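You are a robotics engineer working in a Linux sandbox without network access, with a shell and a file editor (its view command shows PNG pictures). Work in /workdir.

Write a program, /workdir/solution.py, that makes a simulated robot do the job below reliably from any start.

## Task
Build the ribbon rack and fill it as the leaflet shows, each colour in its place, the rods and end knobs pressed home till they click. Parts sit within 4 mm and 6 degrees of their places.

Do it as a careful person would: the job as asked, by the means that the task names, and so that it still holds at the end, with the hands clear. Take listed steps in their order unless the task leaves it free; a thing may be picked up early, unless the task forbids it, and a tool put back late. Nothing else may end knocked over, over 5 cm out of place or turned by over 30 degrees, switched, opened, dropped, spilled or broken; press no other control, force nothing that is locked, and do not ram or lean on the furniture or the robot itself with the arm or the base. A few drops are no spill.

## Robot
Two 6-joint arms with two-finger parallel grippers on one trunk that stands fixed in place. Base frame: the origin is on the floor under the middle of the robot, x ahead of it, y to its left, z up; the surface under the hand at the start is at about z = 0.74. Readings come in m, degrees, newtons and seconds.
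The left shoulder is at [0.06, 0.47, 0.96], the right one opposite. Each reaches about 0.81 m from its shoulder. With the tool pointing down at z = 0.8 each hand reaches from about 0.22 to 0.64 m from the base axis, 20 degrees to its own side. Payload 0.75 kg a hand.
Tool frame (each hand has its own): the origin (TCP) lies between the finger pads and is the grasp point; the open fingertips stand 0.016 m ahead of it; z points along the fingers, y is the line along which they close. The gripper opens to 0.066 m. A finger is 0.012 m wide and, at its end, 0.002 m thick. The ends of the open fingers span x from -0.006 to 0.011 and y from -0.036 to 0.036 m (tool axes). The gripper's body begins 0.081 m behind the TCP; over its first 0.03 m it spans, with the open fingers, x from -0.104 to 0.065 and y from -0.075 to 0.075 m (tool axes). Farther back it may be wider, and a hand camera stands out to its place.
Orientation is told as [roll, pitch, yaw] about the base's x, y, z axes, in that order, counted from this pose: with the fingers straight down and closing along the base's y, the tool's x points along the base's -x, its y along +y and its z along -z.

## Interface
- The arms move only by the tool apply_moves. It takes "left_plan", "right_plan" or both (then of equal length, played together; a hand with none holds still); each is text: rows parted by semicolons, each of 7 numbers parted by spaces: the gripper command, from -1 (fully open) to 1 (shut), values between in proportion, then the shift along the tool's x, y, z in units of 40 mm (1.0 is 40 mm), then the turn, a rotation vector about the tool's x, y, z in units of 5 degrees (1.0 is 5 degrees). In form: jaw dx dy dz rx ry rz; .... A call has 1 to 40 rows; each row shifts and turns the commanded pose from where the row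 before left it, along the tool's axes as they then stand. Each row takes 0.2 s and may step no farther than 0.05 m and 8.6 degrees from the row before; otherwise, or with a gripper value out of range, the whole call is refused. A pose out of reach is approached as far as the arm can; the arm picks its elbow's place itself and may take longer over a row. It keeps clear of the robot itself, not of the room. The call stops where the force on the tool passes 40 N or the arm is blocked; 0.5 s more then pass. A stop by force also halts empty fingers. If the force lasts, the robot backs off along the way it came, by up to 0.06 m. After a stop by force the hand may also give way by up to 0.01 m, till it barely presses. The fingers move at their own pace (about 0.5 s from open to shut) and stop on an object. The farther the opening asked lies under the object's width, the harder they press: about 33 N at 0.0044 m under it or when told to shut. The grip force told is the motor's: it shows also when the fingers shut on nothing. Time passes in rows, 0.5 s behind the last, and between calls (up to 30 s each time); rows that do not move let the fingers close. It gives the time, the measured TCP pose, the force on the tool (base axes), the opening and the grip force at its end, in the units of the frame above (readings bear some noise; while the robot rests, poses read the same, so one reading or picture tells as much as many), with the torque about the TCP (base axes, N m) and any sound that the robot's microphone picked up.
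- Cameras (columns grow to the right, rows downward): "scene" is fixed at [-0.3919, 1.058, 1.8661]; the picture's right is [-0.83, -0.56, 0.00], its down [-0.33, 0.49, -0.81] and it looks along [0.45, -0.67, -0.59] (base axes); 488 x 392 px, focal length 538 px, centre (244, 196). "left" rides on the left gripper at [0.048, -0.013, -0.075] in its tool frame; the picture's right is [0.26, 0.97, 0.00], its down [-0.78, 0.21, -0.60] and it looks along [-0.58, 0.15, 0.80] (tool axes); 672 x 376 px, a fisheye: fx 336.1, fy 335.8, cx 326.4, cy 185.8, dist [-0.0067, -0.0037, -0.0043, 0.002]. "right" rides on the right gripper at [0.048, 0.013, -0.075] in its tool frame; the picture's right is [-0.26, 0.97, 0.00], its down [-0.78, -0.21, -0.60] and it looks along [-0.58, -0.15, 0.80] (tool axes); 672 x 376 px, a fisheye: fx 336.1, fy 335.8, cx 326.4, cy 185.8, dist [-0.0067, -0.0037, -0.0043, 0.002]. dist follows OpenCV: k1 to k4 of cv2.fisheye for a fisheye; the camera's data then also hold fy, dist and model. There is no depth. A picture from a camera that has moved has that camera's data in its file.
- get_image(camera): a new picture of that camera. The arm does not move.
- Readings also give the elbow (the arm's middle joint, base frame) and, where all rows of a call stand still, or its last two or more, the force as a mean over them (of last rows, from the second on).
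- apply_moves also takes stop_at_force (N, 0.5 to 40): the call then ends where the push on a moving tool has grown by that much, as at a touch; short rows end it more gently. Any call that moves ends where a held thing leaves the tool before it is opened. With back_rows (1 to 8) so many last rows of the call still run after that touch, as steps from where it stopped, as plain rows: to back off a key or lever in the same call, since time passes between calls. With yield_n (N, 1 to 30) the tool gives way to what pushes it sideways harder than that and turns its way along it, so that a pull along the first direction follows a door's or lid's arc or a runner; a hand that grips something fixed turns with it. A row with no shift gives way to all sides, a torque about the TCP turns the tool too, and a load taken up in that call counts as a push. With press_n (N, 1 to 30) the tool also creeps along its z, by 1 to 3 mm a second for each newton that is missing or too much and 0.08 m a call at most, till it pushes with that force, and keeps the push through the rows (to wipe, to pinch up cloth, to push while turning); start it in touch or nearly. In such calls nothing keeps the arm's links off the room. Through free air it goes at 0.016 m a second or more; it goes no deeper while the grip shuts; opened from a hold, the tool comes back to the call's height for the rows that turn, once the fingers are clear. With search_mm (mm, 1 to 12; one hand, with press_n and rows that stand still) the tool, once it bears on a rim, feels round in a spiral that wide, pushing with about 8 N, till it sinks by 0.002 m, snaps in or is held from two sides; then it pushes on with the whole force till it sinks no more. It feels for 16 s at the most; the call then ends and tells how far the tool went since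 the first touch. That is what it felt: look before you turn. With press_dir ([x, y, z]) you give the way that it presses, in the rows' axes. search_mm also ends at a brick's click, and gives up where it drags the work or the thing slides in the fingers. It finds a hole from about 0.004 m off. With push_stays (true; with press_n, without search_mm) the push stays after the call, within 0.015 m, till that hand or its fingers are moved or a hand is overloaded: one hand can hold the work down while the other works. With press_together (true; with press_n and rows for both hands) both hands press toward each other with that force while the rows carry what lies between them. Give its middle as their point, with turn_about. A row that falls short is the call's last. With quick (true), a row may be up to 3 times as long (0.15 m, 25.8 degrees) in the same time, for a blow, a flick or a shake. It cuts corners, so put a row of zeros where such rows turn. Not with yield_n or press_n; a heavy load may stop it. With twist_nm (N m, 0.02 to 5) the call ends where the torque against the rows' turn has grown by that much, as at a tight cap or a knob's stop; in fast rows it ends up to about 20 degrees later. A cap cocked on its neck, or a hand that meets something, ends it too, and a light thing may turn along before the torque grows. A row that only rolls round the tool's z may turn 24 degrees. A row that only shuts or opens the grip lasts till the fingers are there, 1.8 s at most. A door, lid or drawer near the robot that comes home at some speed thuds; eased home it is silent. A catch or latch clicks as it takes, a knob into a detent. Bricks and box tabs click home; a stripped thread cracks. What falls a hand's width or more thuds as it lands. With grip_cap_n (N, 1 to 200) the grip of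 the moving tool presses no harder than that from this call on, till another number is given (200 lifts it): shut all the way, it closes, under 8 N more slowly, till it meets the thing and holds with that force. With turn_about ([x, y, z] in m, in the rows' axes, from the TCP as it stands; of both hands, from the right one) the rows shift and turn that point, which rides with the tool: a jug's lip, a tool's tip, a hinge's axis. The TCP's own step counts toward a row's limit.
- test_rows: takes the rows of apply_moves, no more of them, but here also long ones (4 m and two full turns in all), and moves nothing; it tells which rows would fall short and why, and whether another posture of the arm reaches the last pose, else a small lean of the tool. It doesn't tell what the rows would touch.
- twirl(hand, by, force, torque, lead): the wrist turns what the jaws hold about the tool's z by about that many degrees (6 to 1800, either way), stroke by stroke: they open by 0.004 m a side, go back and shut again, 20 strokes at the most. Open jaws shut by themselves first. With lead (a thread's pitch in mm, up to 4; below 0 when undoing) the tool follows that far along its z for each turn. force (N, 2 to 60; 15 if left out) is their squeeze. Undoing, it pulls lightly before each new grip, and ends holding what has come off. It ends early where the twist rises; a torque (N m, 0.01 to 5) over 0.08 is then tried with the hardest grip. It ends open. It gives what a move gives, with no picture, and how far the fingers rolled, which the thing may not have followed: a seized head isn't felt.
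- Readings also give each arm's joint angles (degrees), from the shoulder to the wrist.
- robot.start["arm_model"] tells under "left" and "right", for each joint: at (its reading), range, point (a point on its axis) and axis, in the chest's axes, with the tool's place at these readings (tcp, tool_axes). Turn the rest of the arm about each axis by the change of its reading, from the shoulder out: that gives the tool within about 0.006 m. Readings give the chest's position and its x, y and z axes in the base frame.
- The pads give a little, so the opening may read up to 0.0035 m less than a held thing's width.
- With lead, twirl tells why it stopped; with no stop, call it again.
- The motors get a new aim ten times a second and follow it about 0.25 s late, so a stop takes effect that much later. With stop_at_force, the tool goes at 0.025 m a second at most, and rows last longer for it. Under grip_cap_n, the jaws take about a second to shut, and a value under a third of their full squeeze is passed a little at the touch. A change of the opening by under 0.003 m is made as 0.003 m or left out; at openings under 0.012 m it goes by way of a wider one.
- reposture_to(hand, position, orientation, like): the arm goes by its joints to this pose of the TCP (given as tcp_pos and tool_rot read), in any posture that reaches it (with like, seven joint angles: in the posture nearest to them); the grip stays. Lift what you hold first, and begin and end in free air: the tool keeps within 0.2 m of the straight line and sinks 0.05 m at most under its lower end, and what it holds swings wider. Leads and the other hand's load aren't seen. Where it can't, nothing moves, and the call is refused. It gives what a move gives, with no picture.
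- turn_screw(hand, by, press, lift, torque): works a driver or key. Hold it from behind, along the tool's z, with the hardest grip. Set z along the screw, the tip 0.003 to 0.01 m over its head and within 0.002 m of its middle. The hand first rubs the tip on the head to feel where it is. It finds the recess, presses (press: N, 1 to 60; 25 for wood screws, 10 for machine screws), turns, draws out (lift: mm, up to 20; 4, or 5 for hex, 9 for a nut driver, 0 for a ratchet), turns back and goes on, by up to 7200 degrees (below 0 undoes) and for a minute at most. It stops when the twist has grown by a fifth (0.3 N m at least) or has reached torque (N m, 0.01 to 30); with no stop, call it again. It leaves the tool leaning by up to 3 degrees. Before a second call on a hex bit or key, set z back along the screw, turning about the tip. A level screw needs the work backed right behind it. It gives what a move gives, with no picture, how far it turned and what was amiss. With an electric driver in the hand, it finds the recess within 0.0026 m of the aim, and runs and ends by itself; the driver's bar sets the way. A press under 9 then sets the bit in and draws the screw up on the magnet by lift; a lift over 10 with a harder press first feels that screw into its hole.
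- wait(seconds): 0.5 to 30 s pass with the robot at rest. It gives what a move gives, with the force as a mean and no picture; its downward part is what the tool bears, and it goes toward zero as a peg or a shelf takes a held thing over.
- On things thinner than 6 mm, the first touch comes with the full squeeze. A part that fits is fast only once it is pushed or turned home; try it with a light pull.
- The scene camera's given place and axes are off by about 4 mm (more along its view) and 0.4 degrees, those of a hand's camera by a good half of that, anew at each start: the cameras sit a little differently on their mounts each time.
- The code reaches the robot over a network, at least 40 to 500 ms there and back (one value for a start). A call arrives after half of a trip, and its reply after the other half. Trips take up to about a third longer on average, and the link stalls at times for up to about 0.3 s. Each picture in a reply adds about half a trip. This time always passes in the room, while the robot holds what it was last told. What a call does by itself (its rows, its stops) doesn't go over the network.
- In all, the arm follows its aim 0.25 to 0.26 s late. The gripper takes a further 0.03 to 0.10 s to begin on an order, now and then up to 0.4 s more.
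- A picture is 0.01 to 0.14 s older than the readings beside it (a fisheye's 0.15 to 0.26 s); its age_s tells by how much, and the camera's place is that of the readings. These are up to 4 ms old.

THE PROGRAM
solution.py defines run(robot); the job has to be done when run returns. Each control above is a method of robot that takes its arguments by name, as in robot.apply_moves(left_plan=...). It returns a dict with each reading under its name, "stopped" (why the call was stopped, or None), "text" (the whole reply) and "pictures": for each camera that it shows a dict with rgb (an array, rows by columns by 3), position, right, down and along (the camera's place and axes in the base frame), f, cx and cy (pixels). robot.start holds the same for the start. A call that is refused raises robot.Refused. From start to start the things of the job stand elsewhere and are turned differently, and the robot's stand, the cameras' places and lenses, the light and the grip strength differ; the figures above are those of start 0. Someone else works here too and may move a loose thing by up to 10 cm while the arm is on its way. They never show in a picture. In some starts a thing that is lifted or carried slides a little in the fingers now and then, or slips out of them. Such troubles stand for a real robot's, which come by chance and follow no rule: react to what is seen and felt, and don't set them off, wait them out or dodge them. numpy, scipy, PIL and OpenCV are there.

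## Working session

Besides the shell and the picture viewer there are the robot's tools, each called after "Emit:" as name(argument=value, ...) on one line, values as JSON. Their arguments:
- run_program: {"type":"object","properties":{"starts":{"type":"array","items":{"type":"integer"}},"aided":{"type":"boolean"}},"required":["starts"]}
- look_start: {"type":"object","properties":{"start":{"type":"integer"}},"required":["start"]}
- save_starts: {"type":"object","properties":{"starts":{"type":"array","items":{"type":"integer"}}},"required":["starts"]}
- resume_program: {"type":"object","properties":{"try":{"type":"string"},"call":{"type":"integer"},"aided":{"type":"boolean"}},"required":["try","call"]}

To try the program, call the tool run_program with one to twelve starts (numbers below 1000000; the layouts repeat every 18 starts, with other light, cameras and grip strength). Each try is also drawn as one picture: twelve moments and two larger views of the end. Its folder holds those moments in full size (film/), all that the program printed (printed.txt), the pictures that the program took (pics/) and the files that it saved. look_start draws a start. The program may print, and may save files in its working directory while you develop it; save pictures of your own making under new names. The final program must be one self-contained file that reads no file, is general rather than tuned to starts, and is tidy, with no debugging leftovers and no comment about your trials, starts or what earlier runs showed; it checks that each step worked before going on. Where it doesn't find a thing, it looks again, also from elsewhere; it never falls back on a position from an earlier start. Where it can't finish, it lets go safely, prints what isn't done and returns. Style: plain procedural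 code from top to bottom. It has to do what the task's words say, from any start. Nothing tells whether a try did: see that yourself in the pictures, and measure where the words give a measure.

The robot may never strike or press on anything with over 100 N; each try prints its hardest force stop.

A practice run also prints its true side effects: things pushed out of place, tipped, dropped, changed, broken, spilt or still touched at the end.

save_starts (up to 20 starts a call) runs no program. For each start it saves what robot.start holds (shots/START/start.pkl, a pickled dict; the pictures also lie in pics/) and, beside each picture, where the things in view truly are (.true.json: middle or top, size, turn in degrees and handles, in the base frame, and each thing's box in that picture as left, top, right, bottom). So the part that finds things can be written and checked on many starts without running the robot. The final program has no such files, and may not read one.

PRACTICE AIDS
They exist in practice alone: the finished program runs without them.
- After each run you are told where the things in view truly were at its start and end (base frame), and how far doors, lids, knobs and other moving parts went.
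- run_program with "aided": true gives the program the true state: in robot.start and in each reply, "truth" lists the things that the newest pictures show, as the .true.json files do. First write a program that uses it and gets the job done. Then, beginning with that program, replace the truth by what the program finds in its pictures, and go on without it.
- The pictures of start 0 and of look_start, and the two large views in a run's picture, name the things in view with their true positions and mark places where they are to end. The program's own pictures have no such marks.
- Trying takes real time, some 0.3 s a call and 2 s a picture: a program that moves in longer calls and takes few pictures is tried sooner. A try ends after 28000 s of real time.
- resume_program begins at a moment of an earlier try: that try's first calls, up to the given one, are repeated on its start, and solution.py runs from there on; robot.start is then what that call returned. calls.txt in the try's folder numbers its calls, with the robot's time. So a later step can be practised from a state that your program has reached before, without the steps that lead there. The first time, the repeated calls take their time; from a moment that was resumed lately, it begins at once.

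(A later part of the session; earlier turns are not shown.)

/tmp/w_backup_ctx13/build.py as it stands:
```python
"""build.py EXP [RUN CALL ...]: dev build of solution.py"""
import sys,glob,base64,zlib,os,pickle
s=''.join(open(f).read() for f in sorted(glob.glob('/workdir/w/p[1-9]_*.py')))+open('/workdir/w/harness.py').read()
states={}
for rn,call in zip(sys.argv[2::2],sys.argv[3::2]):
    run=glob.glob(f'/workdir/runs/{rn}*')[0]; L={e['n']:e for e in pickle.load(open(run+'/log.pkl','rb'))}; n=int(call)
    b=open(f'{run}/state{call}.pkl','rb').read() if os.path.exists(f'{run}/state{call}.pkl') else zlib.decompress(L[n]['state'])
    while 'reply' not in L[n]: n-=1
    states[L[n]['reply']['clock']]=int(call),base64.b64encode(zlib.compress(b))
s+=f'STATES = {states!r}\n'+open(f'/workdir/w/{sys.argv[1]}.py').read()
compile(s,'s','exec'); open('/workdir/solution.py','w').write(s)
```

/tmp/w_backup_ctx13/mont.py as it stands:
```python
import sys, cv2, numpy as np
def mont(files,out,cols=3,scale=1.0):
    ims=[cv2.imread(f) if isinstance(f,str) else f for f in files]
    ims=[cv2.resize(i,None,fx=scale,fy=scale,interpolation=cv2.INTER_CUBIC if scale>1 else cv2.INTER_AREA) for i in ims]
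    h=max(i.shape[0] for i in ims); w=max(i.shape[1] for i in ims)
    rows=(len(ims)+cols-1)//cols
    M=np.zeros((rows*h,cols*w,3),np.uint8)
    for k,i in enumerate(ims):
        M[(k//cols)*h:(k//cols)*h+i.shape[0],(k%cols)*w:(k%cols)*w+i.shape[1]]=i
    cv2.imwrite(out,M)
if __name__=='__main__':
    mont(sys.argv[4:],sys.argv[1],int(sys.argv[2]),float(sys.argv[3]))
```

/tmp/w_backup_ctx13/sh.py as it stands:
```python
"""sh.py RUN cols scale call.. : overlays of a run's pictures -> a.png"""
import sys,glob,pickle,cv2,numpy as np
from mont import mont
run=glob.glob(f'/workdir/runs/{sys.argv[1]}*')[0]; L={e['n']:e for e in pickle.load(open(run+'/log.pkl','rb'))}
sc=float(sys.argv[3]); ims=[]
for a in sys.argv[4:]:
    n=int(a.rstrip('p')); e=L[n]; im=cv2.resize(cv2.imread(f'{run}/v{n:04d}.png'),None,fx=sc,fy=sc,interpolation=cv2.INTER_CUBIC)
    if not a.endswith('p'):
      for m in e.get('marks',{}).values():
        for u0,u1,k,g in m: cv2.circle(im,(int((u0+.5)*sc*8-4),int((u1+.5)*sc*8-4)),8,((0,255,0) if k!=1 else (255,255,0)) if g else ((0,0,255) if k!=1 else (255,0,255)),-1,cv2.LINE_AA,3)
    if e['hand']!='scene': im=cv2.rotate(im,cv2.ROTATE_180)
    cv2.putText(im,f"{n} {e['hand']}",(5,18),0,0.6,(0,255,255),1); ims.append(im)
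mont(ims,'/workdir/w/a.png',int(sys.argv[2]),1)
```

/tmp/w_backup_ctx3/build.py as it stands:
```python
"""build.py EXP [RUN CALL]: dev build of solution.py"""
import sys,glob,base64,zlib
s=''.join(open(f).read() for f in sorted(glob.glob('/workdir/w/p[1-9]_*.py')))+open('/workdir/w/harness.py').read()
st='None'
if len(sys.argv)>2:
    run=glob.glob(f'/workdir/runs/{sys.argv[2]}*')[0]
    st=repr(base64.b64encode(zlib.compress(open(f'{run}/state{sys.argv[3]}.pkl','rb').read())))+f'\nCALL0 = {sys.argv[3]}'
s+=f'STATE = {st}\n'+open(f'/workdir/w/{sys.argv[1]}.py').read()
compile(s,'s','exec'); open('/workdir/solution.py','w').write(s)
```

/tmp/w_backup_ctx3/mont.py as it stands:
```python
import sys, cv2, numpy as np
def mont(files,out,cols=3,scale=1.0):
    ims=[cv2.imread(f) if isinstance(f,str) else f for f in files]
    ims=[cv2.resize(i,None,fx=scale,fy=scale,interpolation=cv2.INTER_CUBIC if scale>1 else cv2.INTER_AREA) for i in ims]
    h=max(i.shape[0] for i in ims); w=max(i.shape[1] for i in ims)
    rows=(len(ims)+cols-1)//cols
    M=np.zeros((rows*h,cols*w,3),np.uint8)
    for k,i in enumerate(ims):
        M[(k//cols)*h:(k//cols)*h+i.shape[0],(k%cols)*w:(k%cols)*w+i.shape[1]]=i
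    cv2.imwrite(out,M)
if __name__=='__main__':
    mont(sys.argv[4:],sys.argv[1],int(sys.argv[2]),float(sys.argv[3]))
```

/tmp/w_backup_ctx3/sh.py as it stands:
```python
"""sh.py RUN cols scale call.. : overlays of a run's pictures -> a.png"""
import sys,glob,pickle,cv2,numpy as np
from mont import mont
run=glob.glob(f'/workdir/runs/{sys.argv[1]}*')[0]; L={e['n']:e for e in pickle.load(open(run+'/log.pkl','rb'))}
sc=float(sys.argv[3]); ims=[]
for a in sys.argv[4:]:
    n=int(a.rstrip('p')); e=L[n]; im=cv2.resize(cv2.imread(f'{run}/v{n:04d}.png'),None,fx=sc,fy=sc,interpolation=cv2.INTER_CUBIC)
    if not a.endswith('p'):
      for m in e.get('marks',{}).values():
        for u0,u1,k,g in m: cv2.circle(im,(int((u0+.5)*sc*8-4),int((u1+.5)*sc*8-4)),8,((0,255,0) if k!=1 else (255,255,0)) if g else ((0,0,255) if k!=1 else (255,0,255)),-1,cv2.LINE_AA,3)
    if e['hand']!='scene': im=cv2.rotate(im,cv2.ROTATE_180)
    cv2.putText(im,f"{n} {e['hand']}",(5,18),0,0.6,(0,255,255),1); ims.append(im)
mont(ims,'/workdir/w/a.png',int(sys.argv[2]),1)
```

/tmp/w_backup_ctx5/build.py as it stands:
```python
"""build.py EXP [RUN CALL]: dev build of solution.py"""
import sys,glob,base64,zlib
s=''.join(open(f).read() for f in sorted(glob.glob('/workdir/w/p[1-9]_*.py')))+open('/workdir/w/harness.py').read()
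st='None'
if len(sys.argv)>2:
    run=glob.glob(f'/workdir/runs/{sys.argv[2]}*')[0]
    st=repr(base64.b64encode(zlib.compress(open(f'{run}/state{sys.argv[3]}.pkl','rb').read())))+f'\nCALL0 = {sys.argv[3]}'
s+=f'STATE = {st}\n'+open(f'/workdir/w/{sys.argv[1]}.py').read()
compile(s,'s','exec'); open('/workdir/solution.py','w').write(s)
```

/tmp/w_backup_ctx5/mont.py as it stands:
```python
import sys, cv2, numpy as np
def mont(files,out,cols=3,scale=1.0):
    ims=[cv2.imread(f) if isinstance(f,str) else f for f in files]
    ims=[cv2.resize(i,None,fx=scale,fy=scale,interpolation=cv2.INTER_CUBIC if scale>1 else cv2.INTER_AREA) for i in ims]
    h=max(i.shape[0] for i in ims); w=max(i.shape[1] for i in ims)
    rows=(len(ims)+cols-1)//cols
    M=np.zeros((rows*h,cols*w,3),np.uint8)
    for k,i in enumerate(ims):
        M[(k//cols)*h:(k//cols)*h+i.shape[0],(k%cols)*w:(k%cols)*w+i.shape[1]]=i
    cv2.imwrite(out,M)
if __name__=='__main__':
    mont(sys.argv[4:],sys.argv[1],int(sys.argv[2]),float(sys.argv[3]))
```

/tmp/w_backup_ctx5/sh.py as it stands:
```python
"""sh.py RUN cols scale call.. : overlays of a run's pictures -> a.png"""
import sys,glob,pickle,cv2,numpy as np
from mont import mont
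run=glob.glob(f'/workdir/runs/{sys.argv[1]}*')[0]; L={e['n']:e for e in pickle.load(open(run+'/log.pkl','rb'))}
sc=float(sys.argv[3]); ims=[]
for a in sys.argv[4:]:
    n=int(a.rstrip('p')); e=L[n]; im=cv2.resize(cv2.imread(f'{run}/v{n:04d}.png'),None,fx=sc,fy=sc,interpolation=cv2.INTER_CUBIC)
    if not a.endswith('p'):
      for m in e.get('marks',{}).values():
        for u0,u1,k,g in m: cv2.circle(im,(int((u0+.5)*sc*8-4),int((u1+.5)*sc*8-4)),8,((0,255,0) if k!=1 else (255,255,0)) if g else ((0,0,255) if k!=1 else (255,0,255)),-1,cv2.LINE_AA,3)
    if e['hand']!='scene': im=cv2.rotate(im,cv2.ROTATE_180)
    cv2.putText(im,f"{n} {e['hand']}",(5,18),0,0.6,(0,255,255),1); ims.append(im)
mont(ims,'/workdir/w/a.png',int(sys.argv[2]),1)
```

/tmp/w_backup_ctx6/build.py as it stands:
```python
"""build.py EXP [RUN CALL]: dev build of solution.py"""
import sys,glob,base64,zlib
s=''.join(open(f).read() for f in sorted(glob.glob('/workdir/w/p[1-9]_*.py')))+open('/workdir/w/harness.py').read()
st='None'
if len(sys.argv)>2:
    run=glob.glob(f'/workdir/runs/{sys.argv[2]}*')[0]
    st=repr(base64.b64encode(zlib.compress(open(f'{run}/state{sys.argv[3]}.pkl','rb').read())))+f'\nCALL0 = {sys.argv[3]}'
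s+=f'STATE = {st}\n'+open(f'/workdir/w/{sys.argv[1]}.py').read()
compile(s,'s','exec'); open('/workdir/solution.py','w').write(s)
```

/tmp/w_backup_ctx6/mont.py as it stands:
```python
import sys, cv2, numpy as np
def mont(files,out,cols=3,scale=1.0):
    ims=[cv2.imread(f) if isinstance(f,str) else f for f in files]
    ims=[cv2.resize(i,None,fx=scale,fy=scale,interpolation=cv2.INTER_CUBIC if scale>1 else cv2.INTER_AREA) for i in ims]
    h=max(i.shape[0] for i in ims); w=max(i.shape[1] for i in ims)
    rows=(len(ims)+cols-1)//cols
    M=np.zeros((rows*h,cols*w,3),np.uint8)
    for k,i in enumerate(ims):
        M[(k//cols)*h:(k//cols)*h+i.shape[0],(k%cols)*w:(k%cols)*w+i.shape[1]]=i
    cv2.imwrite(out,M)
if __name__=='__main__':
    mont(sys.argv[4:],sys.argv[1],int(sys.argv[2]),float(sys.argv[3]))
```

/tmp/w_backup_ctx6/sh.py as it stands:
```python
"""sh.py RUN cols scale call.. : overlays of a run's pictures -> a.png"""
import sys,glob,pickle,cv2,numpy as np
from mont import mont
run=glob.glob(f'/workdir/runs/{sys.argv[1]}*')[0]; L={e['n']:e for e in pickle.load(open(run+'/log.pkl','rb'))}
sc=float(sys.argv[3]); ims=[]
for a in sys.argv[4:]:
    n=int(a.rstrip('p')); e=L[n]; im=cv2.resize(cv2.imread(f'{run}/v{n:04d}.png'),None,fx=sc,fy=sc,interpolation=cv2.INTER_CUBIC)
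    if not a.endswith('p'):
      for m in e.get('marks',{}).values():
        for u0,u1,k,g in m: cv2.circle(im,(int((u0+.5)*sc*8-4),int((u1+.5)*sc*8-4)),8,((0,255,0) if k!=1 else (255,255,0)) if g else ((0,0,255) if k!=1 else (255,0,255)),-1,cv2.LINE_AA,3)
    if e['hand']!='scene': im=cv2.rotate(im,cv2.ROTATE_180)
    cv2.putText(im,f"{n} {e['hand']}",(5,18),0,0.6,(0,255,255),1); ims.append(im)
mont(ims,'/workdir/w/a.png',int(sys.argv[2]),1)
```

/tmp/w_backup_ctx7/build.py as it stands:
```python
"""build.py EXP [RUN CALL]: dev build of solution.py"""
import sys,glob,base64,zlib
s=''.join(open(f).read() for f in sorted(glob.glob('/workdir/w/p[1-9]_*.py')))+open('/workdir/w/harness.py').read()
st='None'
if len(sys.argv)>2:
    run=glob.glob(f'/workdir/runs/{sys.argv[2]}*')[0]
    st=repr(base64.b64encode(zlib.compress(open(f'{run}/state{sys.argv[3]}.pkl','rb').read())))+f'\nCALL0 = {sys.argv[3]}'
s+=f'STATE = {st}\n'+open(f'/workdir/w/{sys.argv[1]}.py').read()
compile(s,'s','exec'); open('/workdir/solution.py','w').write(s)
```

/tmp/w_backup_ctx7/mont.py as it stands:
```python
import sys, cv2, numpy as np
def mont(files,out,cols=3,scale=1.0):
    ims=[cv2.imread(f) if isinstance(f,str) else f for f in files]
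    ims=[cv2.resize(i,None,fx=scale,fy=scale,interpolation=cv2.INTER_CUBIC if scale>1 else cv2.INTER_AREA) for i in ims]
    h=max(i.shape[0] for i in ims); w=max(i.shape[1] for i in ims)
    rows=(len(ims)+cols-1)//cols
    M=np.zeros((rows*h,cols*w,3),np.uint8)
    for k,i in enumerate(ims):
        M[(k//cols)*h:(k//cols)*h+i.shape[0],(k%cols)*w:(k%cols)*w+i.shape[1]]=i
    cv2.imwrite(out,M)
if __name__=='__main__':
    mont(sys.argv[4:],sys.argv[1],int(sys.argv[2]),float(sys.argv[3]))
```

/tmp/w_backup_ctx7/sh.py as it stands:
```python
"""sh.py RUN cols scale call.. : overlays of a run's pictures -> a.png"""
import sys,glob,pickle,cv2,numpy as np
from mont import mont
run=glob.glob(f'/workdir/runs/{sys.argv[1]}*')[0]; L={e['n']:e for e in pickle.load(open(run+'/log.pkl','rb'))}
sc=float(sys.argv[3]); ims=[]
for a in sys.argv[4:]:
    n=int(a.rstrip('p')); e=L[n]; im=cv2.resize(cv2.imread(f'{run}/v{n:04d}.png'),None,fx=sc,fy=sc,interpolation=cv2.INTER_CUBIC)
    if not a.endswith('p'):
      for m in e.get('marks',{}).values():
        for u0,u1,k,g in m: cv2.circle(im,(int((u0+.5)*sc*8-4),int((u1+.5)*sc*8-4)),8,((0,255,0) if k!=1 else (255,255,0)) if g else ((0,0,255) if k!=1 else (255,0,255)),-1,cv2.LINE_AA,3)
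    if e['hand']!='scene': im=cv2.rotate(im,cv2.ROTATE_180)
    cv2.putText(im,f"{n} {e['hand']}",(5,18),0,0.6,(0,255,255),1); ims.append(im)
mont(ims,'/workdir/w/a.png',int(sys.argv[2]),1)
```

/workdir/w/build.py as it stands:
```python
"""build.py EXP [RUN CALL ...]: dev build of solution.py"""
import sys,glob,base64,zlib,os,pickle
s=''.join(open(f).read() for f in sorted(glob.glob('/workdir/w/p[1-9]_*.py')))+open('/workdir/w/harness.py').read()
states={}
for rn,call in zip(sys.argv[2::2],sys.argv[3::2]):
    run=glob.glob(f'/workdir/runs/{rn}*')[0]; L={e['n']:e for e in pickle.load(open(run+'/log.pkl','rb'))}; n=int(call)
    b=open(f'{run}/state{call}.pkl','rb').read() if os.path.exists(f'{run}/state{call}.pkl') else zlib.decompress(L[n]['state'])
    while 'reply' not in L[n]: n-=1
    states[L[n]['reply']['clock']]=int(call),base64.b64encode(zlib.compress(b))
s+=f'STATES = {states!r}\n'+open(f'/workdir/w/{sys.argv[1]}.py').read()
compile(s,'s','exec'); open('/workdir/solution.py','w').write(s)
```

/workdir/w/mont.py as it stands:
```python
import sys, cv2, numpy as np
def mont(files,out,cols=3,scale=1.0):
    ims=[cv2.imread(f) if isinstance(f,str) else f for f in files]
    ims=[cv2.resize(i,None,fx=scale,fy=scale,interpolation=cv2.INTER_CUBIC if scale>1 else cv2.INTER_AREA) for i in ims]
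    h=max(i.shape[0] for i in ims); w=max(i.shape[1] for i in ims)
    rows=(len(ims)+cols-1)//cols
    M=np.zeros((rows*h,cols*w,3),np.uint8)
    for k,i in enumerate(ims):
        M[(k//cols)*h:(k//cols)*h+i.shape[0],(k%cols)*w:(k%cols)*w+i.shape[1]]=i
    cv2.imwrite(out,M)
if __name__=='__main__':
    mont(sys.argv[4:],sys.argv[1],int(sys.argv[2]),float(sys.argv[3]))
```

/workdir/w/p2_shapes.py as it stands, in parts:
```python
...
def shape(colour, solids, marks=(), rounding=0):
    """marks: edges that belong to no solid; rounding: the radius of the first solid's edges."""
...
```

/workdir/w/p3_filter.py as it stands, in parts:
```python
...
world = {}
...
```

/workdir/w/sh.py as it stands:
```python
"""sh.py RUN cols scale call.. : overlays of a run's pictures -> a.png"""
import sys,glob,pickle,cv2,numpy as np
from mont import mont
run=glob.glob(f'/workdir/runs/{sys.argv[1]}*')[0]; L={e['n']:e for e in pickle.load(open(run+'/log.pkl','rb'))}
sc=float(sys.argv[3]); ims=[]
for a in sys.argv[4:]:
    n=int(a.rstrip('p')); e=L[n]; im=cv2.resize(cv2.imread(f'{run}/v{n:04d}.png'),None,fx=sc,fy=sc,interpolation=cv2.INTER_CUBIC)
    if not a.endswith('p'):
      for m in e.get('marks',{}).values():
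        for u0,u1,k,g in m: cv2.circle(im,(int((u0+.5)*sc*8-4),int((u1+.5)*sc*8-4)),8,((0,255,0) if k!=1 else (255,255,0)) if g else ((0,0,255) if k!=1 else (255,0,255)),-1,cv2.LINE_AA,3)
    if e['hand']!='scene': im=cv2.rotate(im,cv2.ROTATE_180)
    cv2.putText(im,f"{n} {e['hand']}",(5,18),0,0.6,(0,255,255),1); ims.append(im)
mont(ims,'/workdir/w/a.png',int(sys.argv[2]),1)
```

View /workdir/w/a.png

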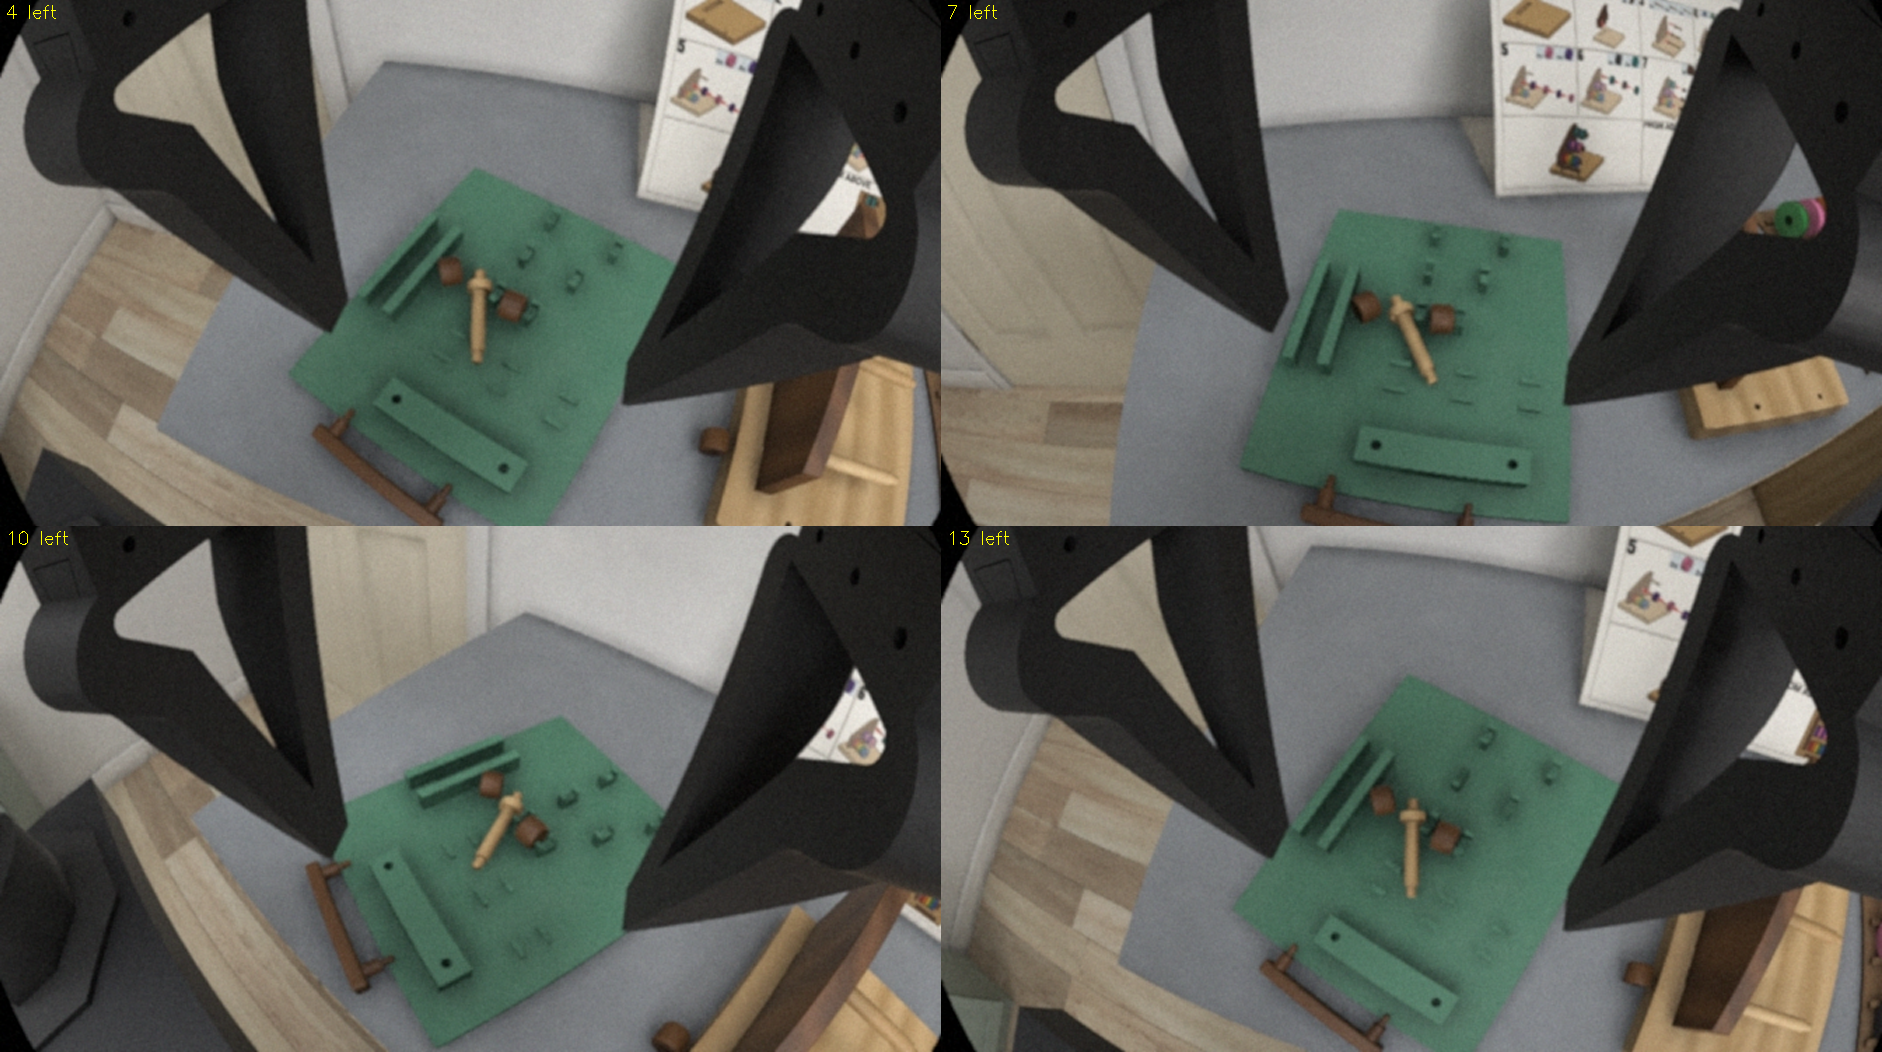

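```bash
cd /workdir/w; ls ../runs/038_start332/film; python3 - <<'E'
import cv2,glob
from mont import mont
fs=sorted(glob.glob('/workdir/runs/038_start332/film/*.png'))
ims=[]
for f in fs[:12]:
    im=cv2.imread(f); h,w=im.shape[:2]; print(f,im.shape)
    c=im[int(h*.15):int(h*.5),int(w*.25):int(w*.62)]; c=cv2.resize(c,None,fx=2.4,fy=2.4,interpolation=cv2.INTER_CUBIC); cv2.putText(c,f.split('/')[-1],(5,18),0,0.6,(0,255,255),1); ims.append(c)
mont(ims,'/workdir/w/a.png',4,1)
E
```

```text
00_0s.png
01_21s.png
02_54s.png
03_72s.png
04_94s.png
05_127s.png
06_153s.png
07_195s.png
08_232s.png
09_283s.png
10_357s.png
11_399s.png
/workdir/runs/038_start332/film/00_0s.png (400, 640, 3)
/workdir/runs/038_start332/film/01_21s.png (400, 640, 3)
/workdir/runs/038_start332/film/02_54s.png (400, 640, 3)
/workdir/runs/038_start332/film/03_72s.png (400, 640, 3)
/workdir/runs/038_start332/film/04_94s.png (400, 640, 3)
/workdir/runs/038_start332/film/05_127s.png (400, 640, 3)
/workdir/runs/038_start332/film/06_153s.png (400, 640, 3)
/workdir/runs/038_start332/film/07_195s.png (400, 640, 3)
/workdir/runs/038_start332/film/08_232s.png (400, 640, 3)
/workdir/runs/038_start332/film/09_283s.png (400, 640, 3)
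/workdir/runs/038_start332/film/10_357s.png (400, 640, 3)
/workdir/runs/038_start332/film/11_399s.png (400, 640, 3)
```

View /workdir/w/a.png

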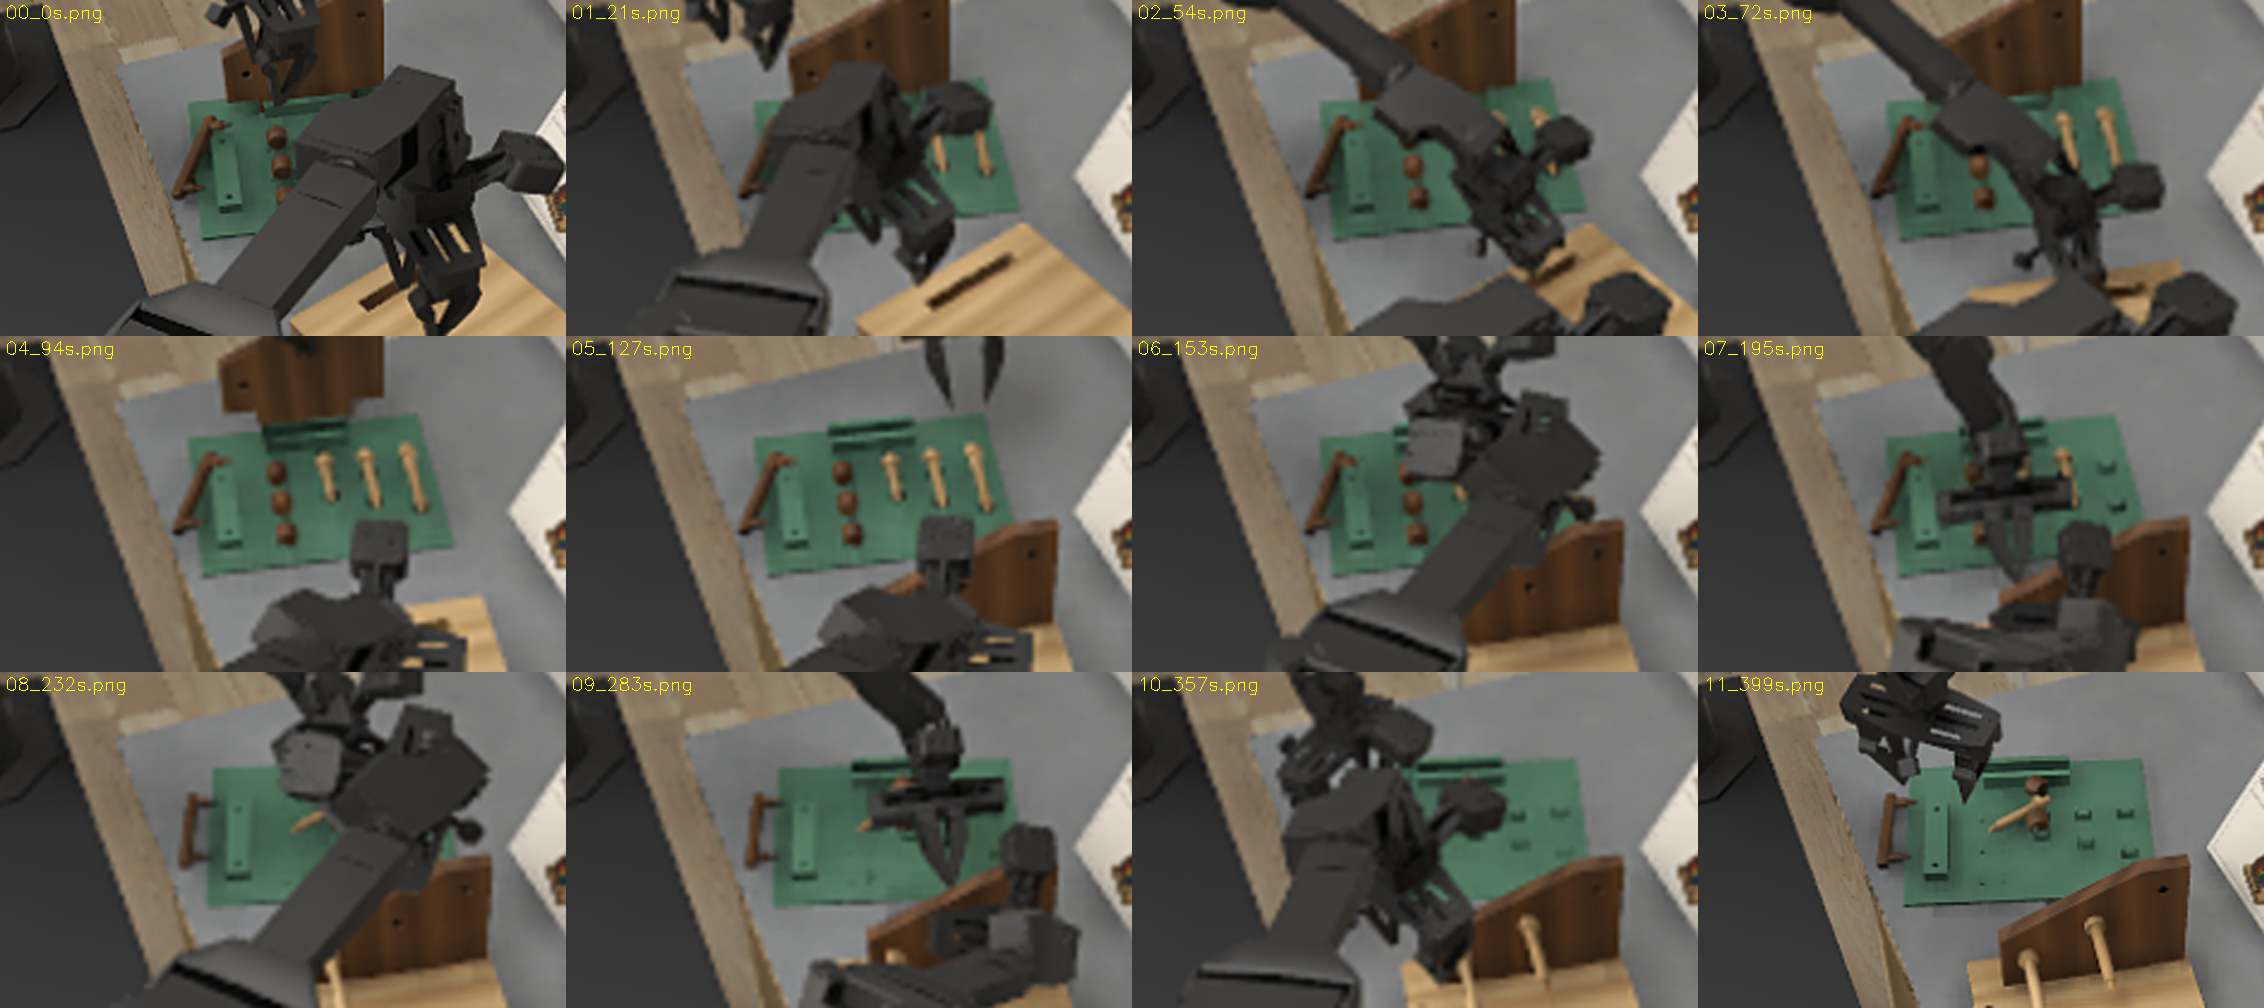

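```bash
cd /workdir/w; sed -n 100,132p ../runs/038_start332/calls.txt | cut -c1-150 | tr '\n' ';'; echo; sed -n '/== done rod 1/,/== held rod 2/p' ../runs/037_start332/log.txt | cut -c1-200; cat > x15.py <<'E'
def main():
    r = world["robot"]
    for k in range(1):
        for c in ("left", "right", "scene"): r.get_image(camera=c)
    print({k: v for k, v in r.start.items() if "left" in k and "elbow" not in k})
E
python3 build.py x15
```

```text
100 195.6 s get_image;101 197.8 s apply_moves;102 198.2 s get_image;103 200.0 s apply_moves;104 201.5 s apply_moves;105 203.0 s apply_moves;106 204.6 s apply_moves;107 206.1 s apply_moves;108 208.2 s apply_moves;109 208.6 s get_image;110 214.7 s apply_moves;111 215.2 s get_image;112 217.6 s apply_moves;113 218.0 s get_image;114 220.4 s apply_moves;115 222.3 s apply_moves;116 224.5 s apply_moves;117 228.4 s apply_moves;118 232.2 s apply_moves;119 232.7 s get_image;120 233.7 s get_image;121 236.0 s apply_moves;122 236.4 s get_image;123 238.7 s apply_moves;124 240.7 s apply_moves;125 242.2 s apply_moves;126 244.3 s apply_moves;127 249.3 s apply_moves;128 253.5 s apply_moves;129 253.9 s get_image;130 258.4 s apply_moves;131 258.8 s get_image;132 259.4 s get_image;
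== done rod 1 call 108
step left rod 2 merit 0.45 G [ -0.  -3.   7. 110. 110. -30.] q [   6.   43.   88.   36.   58. -118.]
  #109 l t229 n10 at [517. 351. 825.] err [ 0.3 -1.3 -0.8 -0.  -0.2  0.1] F [-6.3, 0.0, 0.6] gap 38.1 g 0.0
  #110 l see mat:93/0.98 tray:9/1.00 base:23/1.00 bar:37/0.52 up:54/0.94 rod2:85/0.98 rod3:61/0.87 knob1:40/0.93 knob2:26/0.81 s9:12/0.92 s10:7/0.29 s11:7/0.57
  #111 l t232 n3 at [512. 329. 790.] err [-0.3 -2.1 -0.3  0.3 -0.  -0.2] F [1.5, 0.4, 2.3] gap 38.1 g 0.1
  #112 l see mat:91/1.00 tray:8/1.00 base:24/1.00 bar:7/0.29 up:37/0.78 rod2:90/0.94 rod3:43/0.84 knob1:42/0.83 knob2:11/0.91 s9:9/1.00 s10:6/0.00 s11:6/0.17
  #113 l t235 n3 at [508. 319. 769.] err [-0.9 -0.1 -0.8  0.3  0.2  0.2] F [1.7, 0.1, 1.6] gap 38.1 g 0.1
  #114 l t237 n0 at [508. 319. 768.] err  F [1.1, 0.7, 5.0] gap 20.2 g 33.2
  #115 l t239 n4 at [508. 319. 808.] err [-0.4  0.2 -0.1 -0.1  0.  -0.1] F [0.7, -0.4, -4.0] gap 20.2 g 32.9
step right rod 2 merit 0.66 G [ -9. -25.  -0. -86.  31. -31.] q [  43.   22.   79.   37.   53. -132.]
  #116 r t243 n12 at [ 396.  -63. 1053.] err [-1.2 -0.1 -1.7 -0.   0.2  0.2] F [-1.3, 0.9, -3.5] gap 28.6 g 0.0
  #117 l t247 n12 at [ 395.    5. 1000.] err [ 0.9  2.5  4.5  0.1  0.  -0. ] F [6.2, -3.8, -1.3] gap 20.2 g 32.6
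  #118 l see tray:35/0.97 base:31/1.00 up:83/0.99 rod2:65/0.99 s5:15/0.73 s6:10/0.80 s7:9/0.89 s8:11/1.00 s9:32/0.97 s10:20/0.80 s11:18/0.78 s12:14/0.86
  #119 r see f-1:77/0.82 mat:8/1.00 base:47/1.00 bar:11/0.73 up:22/1.00 rod2:57/0.96 knob2:5/1.00 knob3:17/0.94
  #120 r t251 n3 at [ 399.  -33. 1028.] err [-0.9 -0.4 -0.9 -0.1 -0.6 -0. ] F [-4.7, -5.6, -1.5] gap 28.6 g 0.1
  #121 r see f-1:77/0.82 mat:8/1.00 base:51/1.00 bar:7/0.71 up:32/1.00 rod1:19/1.00 rod2:81/0.94 knob2:8/1.00 knob3:18/0.94
  #122 r t254 n3 at [ 400.  -16. 1012.] err [ 0.6 -0.2  1.   0.4 -0.2 -0.2] F [-4.8, -4.9, -2.6] gap 28.6 g 0.1
  #123 r t255 n0 at [ 401.  -16. 1012.] err  F [-5.5, -6.1, -0.3] gap 10.6 g 33.4
  #124 l t257 n0 at [ 395.    6. 1002.] err  F [2.4, -1.5, -1.7] gap 31.4 g 0.1
  #125 l t259 n4 at [ 396.   53. 1016.] err [ 0.   0.  -2.  -0.3  0.2  0.3] F [4.3, -4.2, -1.3] gap 31.4 g 0.0
== held rod 2 call 125
```

Emit:
resume_program(try="036_start332", call=115)

```text
start 332: the program ran to its end; ended at 224 s after 3 calls; force stops 0; side effects: spool rack board a is still touched; spool rack rod medium is still touched; picture: runs/039_start332/film.png
truly, at the start (base frame, m): rack base middle [0.461, -0.036, 0.754], turned -73.0 degrees; rack upright middle [0.457, 0.393, 0.828], turned -12.0 degrees; ribbon spool middle [0.449, -0.323, 0.774], turned 5.0 degrees; ribbon spool middle [0.552, -0.37, 0.774], turned 5.0 degrees; ribbon spool middle [0.352, -0.333, 0.774], turned 5.0 degrees; ribbon spool middle [0.542, -0.258, 0.774], turned 5.0 degrees; ribbon spool middle [0.46, -0.435, 0.774], turned 5.0 degrees; ribbon spool middle [0.357, -0.388, 0.774], turned 5.0 degrees; ribbon spool middle [0.547, -0.314, 0.774], turned 5.0 degrees; ribbon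 spool middle [0.363, -0.444, 0.774], turned 5.0 degrees; ribbon spool middle [0.444, -0.268, 0.774], turned 5.0 degrees; ribbon spool middle [0.558, -0.426, 0.774], turned 5.0 degrees; ribbon spool middle [0.347, -0.277, 0.774], turned 5.0 degrees; ribbon spool middle [0.455, -0.379, 0.774], turned 5.0 degrees; guide bar middle [0.303, 0.325, 0.763], turned 54.0 degrees; long rod middle [0.55, 0.257, 0.762], turned -12.0 degrees
truly, at the end (base frame, m): rack base middle [0.407, -0.047, 0.754], turned -100.0 degrees; rack upright middle [0.435, 0.024, 0.828], turned -10.0 degrees; ribbon spool middle [0.449, -0.323, 0.774], turned 5.0 degrees; ribbon spool middle [0.552, -0.37, 0.774], turned 5.0 degrees; ribbon spool middle [0.352, -0.333, 0.774], turned 5.0 degrees; ribbon spool middle [0.542, -0.258, 0.774], turned 5.0 degrees; ribbon spool middle [0.46, -0.435, 0.774], turned 5.0 degrees; ribbon spool middle [0.357, -0.388, 0.774], turned 5.0 degrees; ribbon spool middle [0.547, -0.314, 0.774], turned 5.0 degrees; ribbon spool middle [0.363, -0.444, 0.774], turned 5.0 degrees; ribbon spool middle [0.444, -0.268, 0.774], turned 5.0 degrees; ribbon spool middle [0.558, -0.426, 0.774], turned 5.0 degrees; ribbon spool middle [0.347, -0.277, 0.774], turned 5.0 degrees; ribbon spool middle [0.455, -0.379, 0.774], turned 5.0 degrees; guide bar middle [0.297, 0.332, 0.755], turned 60.0 degrees; long rod middle [0.354, -0.021, 0.81], turned 169.0 degrees
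{'left_tcp_pos': [0.5046, 0.3105, 0.7643], 'left_tool_rot': [1.3, -28.1, -103.7], 'left_wrist_force': [-2.8, 1.1, 5.3], 'left_mean force': [-1.26, 1.02, 3.95], 'left_wrist_torque': [0.07, -0.05, -0.02], 'left_finger_gap': 0.0204, 'left_grip_force': 32.9, 'left_joint angles': [8.2, 42.1, 0.0, 90.2, 35.3, 54.7, -117.8], "left joints allow a turn about the tool's z of": [50.0, -290.0]}
calls 3 real 5
```

```bash
cd /workdir/w; python3 sh.py 039_start332 2 1.5 1p 2p 3p
```

```text
(no output)
```

View /workdir/w/a.png

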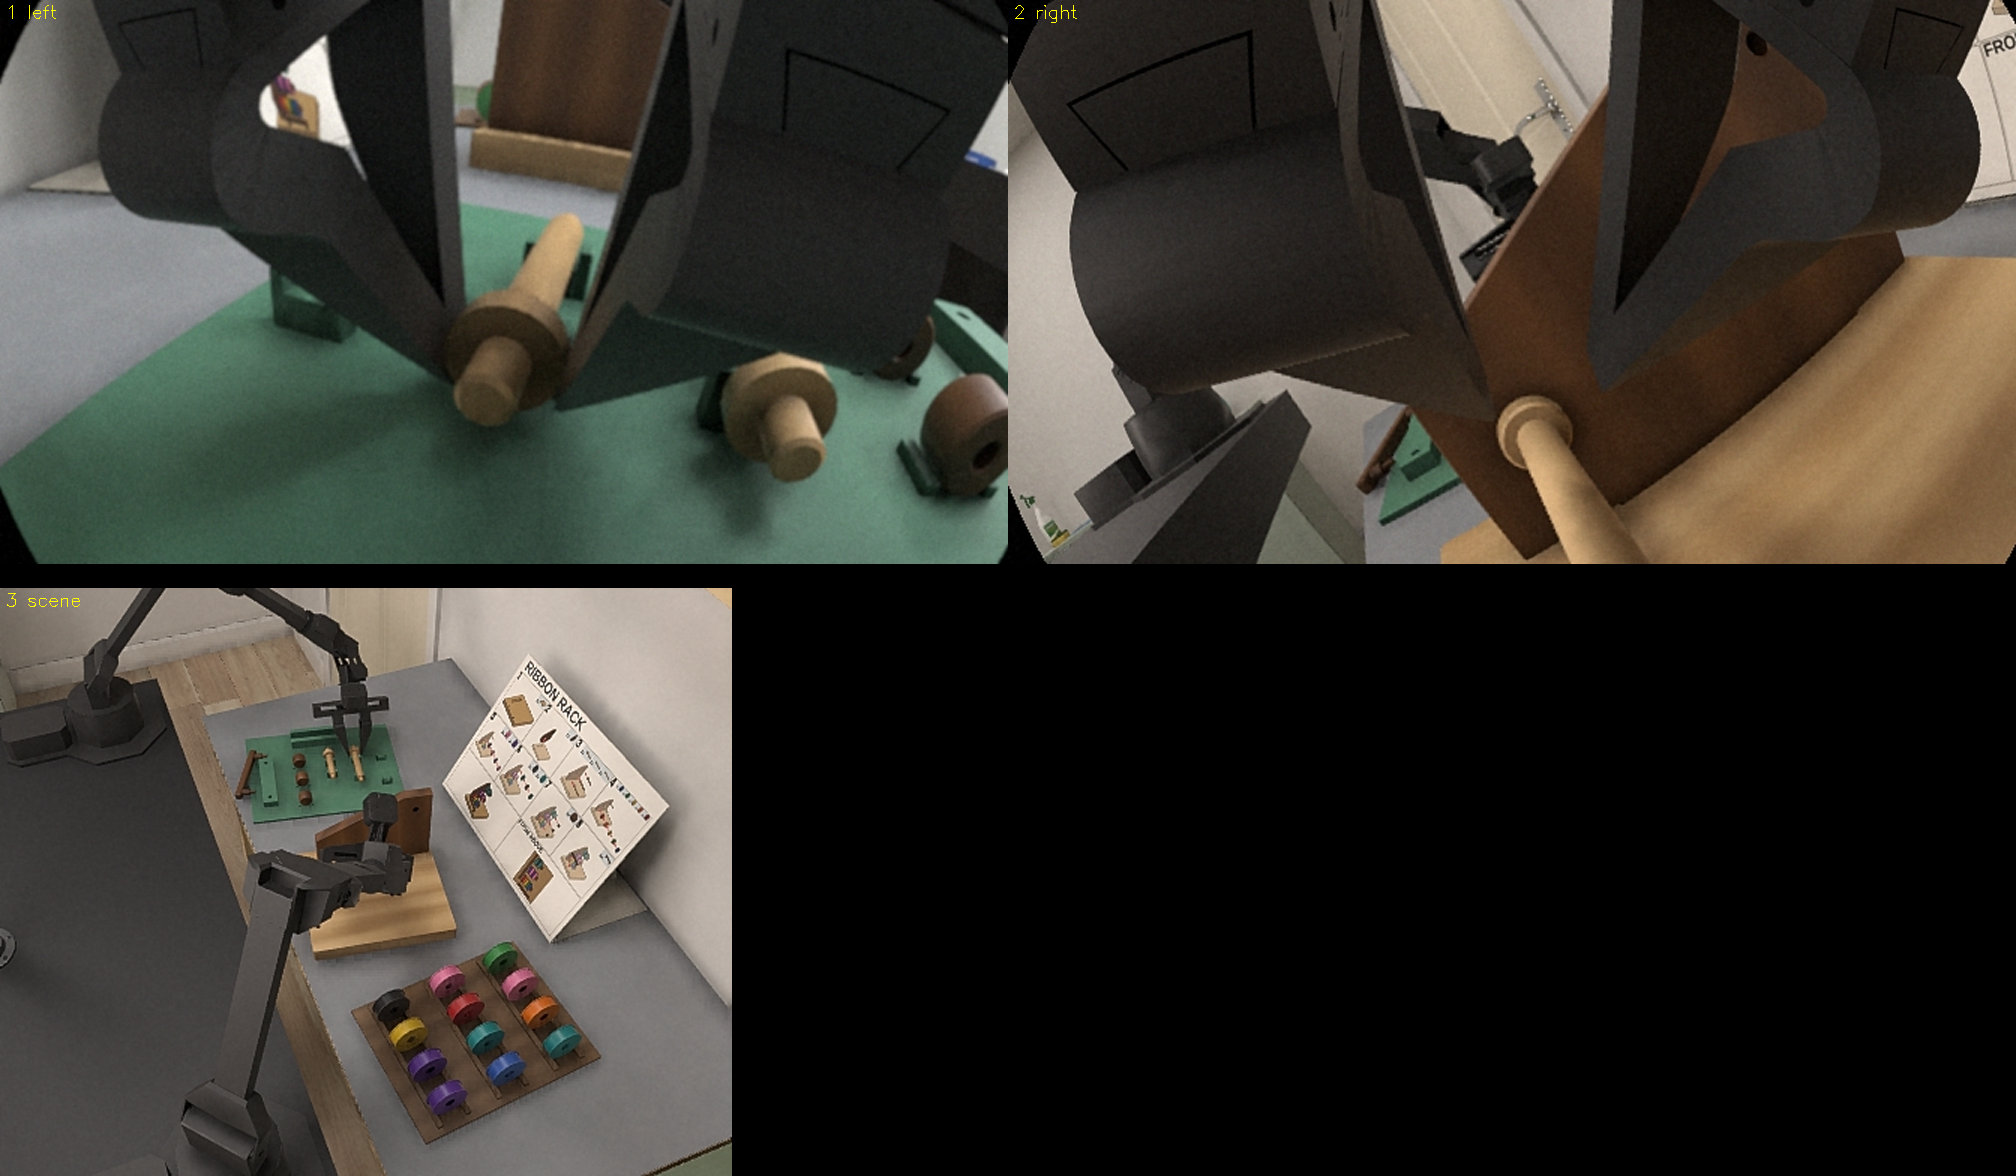

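Emit:
resume_program(try="036_start332", call=116)

```text
start 332: the program ran to its end; ended at 227 s after 3 calls; force stops 0; side effects: spool rack board a is still touched; spool rack rod medium is still touched; picture: runs/040_start332/film.png
truly, at the start (base frame, m): rack base middle [0.461, -0.036, 0.754], turned -73.0 degrees; rack upright middle [0.457, 0.393, 0.828], turned -12.0 degrees; ribbon spool middle [0.449, -0.323, 0.774], turned 5.0 degrees; ribbon spool middle [0.552, -0.37, 0.774], turned 5.0 degrees; ribbon spool middle [0.352, -0.333, 0.774], turned 5.0 degrees; ribbon spool middle [0.542, -0.258, 0.774], turned 5.0 degrees; ribbon spool middle [0.46, -0.435, 0.774], turned 5.0 degrees; ribbon spool middle [0.357, -0.388, 0.774], turned 5.0 degrees; ribbon spool middle [0.547, -0.314, 0.774], turned 5.0 degrees; ribbon spool middle [0.363, -0.444, 0.774], turned 5.0 degrees; ribbon spool middle [0.444, -0.268, 0.774], turned 5.0 degrees; ribbon spool middle [0.558, -0.426, 0.774], turned 5.0 degrees; ribbon spool middle [0.347, -0.277, 0.774], turned 5.0 degrees; ribbon spool middle [0.455, -0.379, 0.774], turned 5.0 degrees; guide bar middle [0.303, 0.325, 0.763], turned 54.0 degrees; long rod middle [0.55, 0.257, 0.762], turned -12.0 degrees
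truly, at the end (base frame, m): rack base middle [0.407, -0.047, 0.754], turned -100.0 degrees; rack upright middle [0.435, 0.024, 0.828], turned -10.0 degrees; ribbon spool middle [0.449, -0.323, 0.774], turned 5.0 degrees; ribbon spool middle [0.552, -0.37, 0.774], turned 5.0 degrees; ribbon spool middle [0.352, -0.333, 0.774], turned 5.0 degrees; ribbon spool middle [0.542, -0.258, 0.774], turned 5.0 degrees; ribbon spool middle [0.46, -0.435, 0.774], turned 5.0 degrees; ribbon spool middle [0.357, -0.388, 0.774], turned 5.0 degrees; ribbon spool middle [0.547, -0.314, 0.774], turned 5.0 degrees; ribbon spool middle [0.363, -0.444, 0.774], turned 5.0 degrees; ribbon spool middle [0.444, -0.268, 0.774], turned 5.0 degrees; ribbon spool middle [0.558, -0.426, 0.774], turned 5.0 degrees; ribbon spool middle [0.347, -0.277, 0.774], turned 5.0 degrees; ribbon spool middle [0.455, -0.379, 0.774], turned 5.0 degrees; guide bar middle [0.299, 0.331, 0.755], turned 60.0 degrees; long rod middle [0.354, -0.021, 0.81], turned 169.0 degrees
{'left_tcp_pos': [0.5027, 0.3109, 0.7988], 'left_tool_rot': [0.9, -27.7, -103.7], 'left_wrist_force': [0.1, -0.5, -6.1], 'left_mean force': [2.43, -0.47, -6.69], 'left_wrist_torque': [-0.04, -0.33, 0.08], 'left_finger_gap': 0.0207, 'left_grip_force': 32.9, 'left_joint angles': [8.4, 37.7, 0.0, 90.4, 33.0, 58.3, -114.4], "left joints allow a turn about the tool's z of": [60.0, -290.0]}
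calls 3 real 5
```

```bash
cd /workdir/w; python3 sh.py 040_start332 2 1.5 1p 3p
```

```text
(no output)
```

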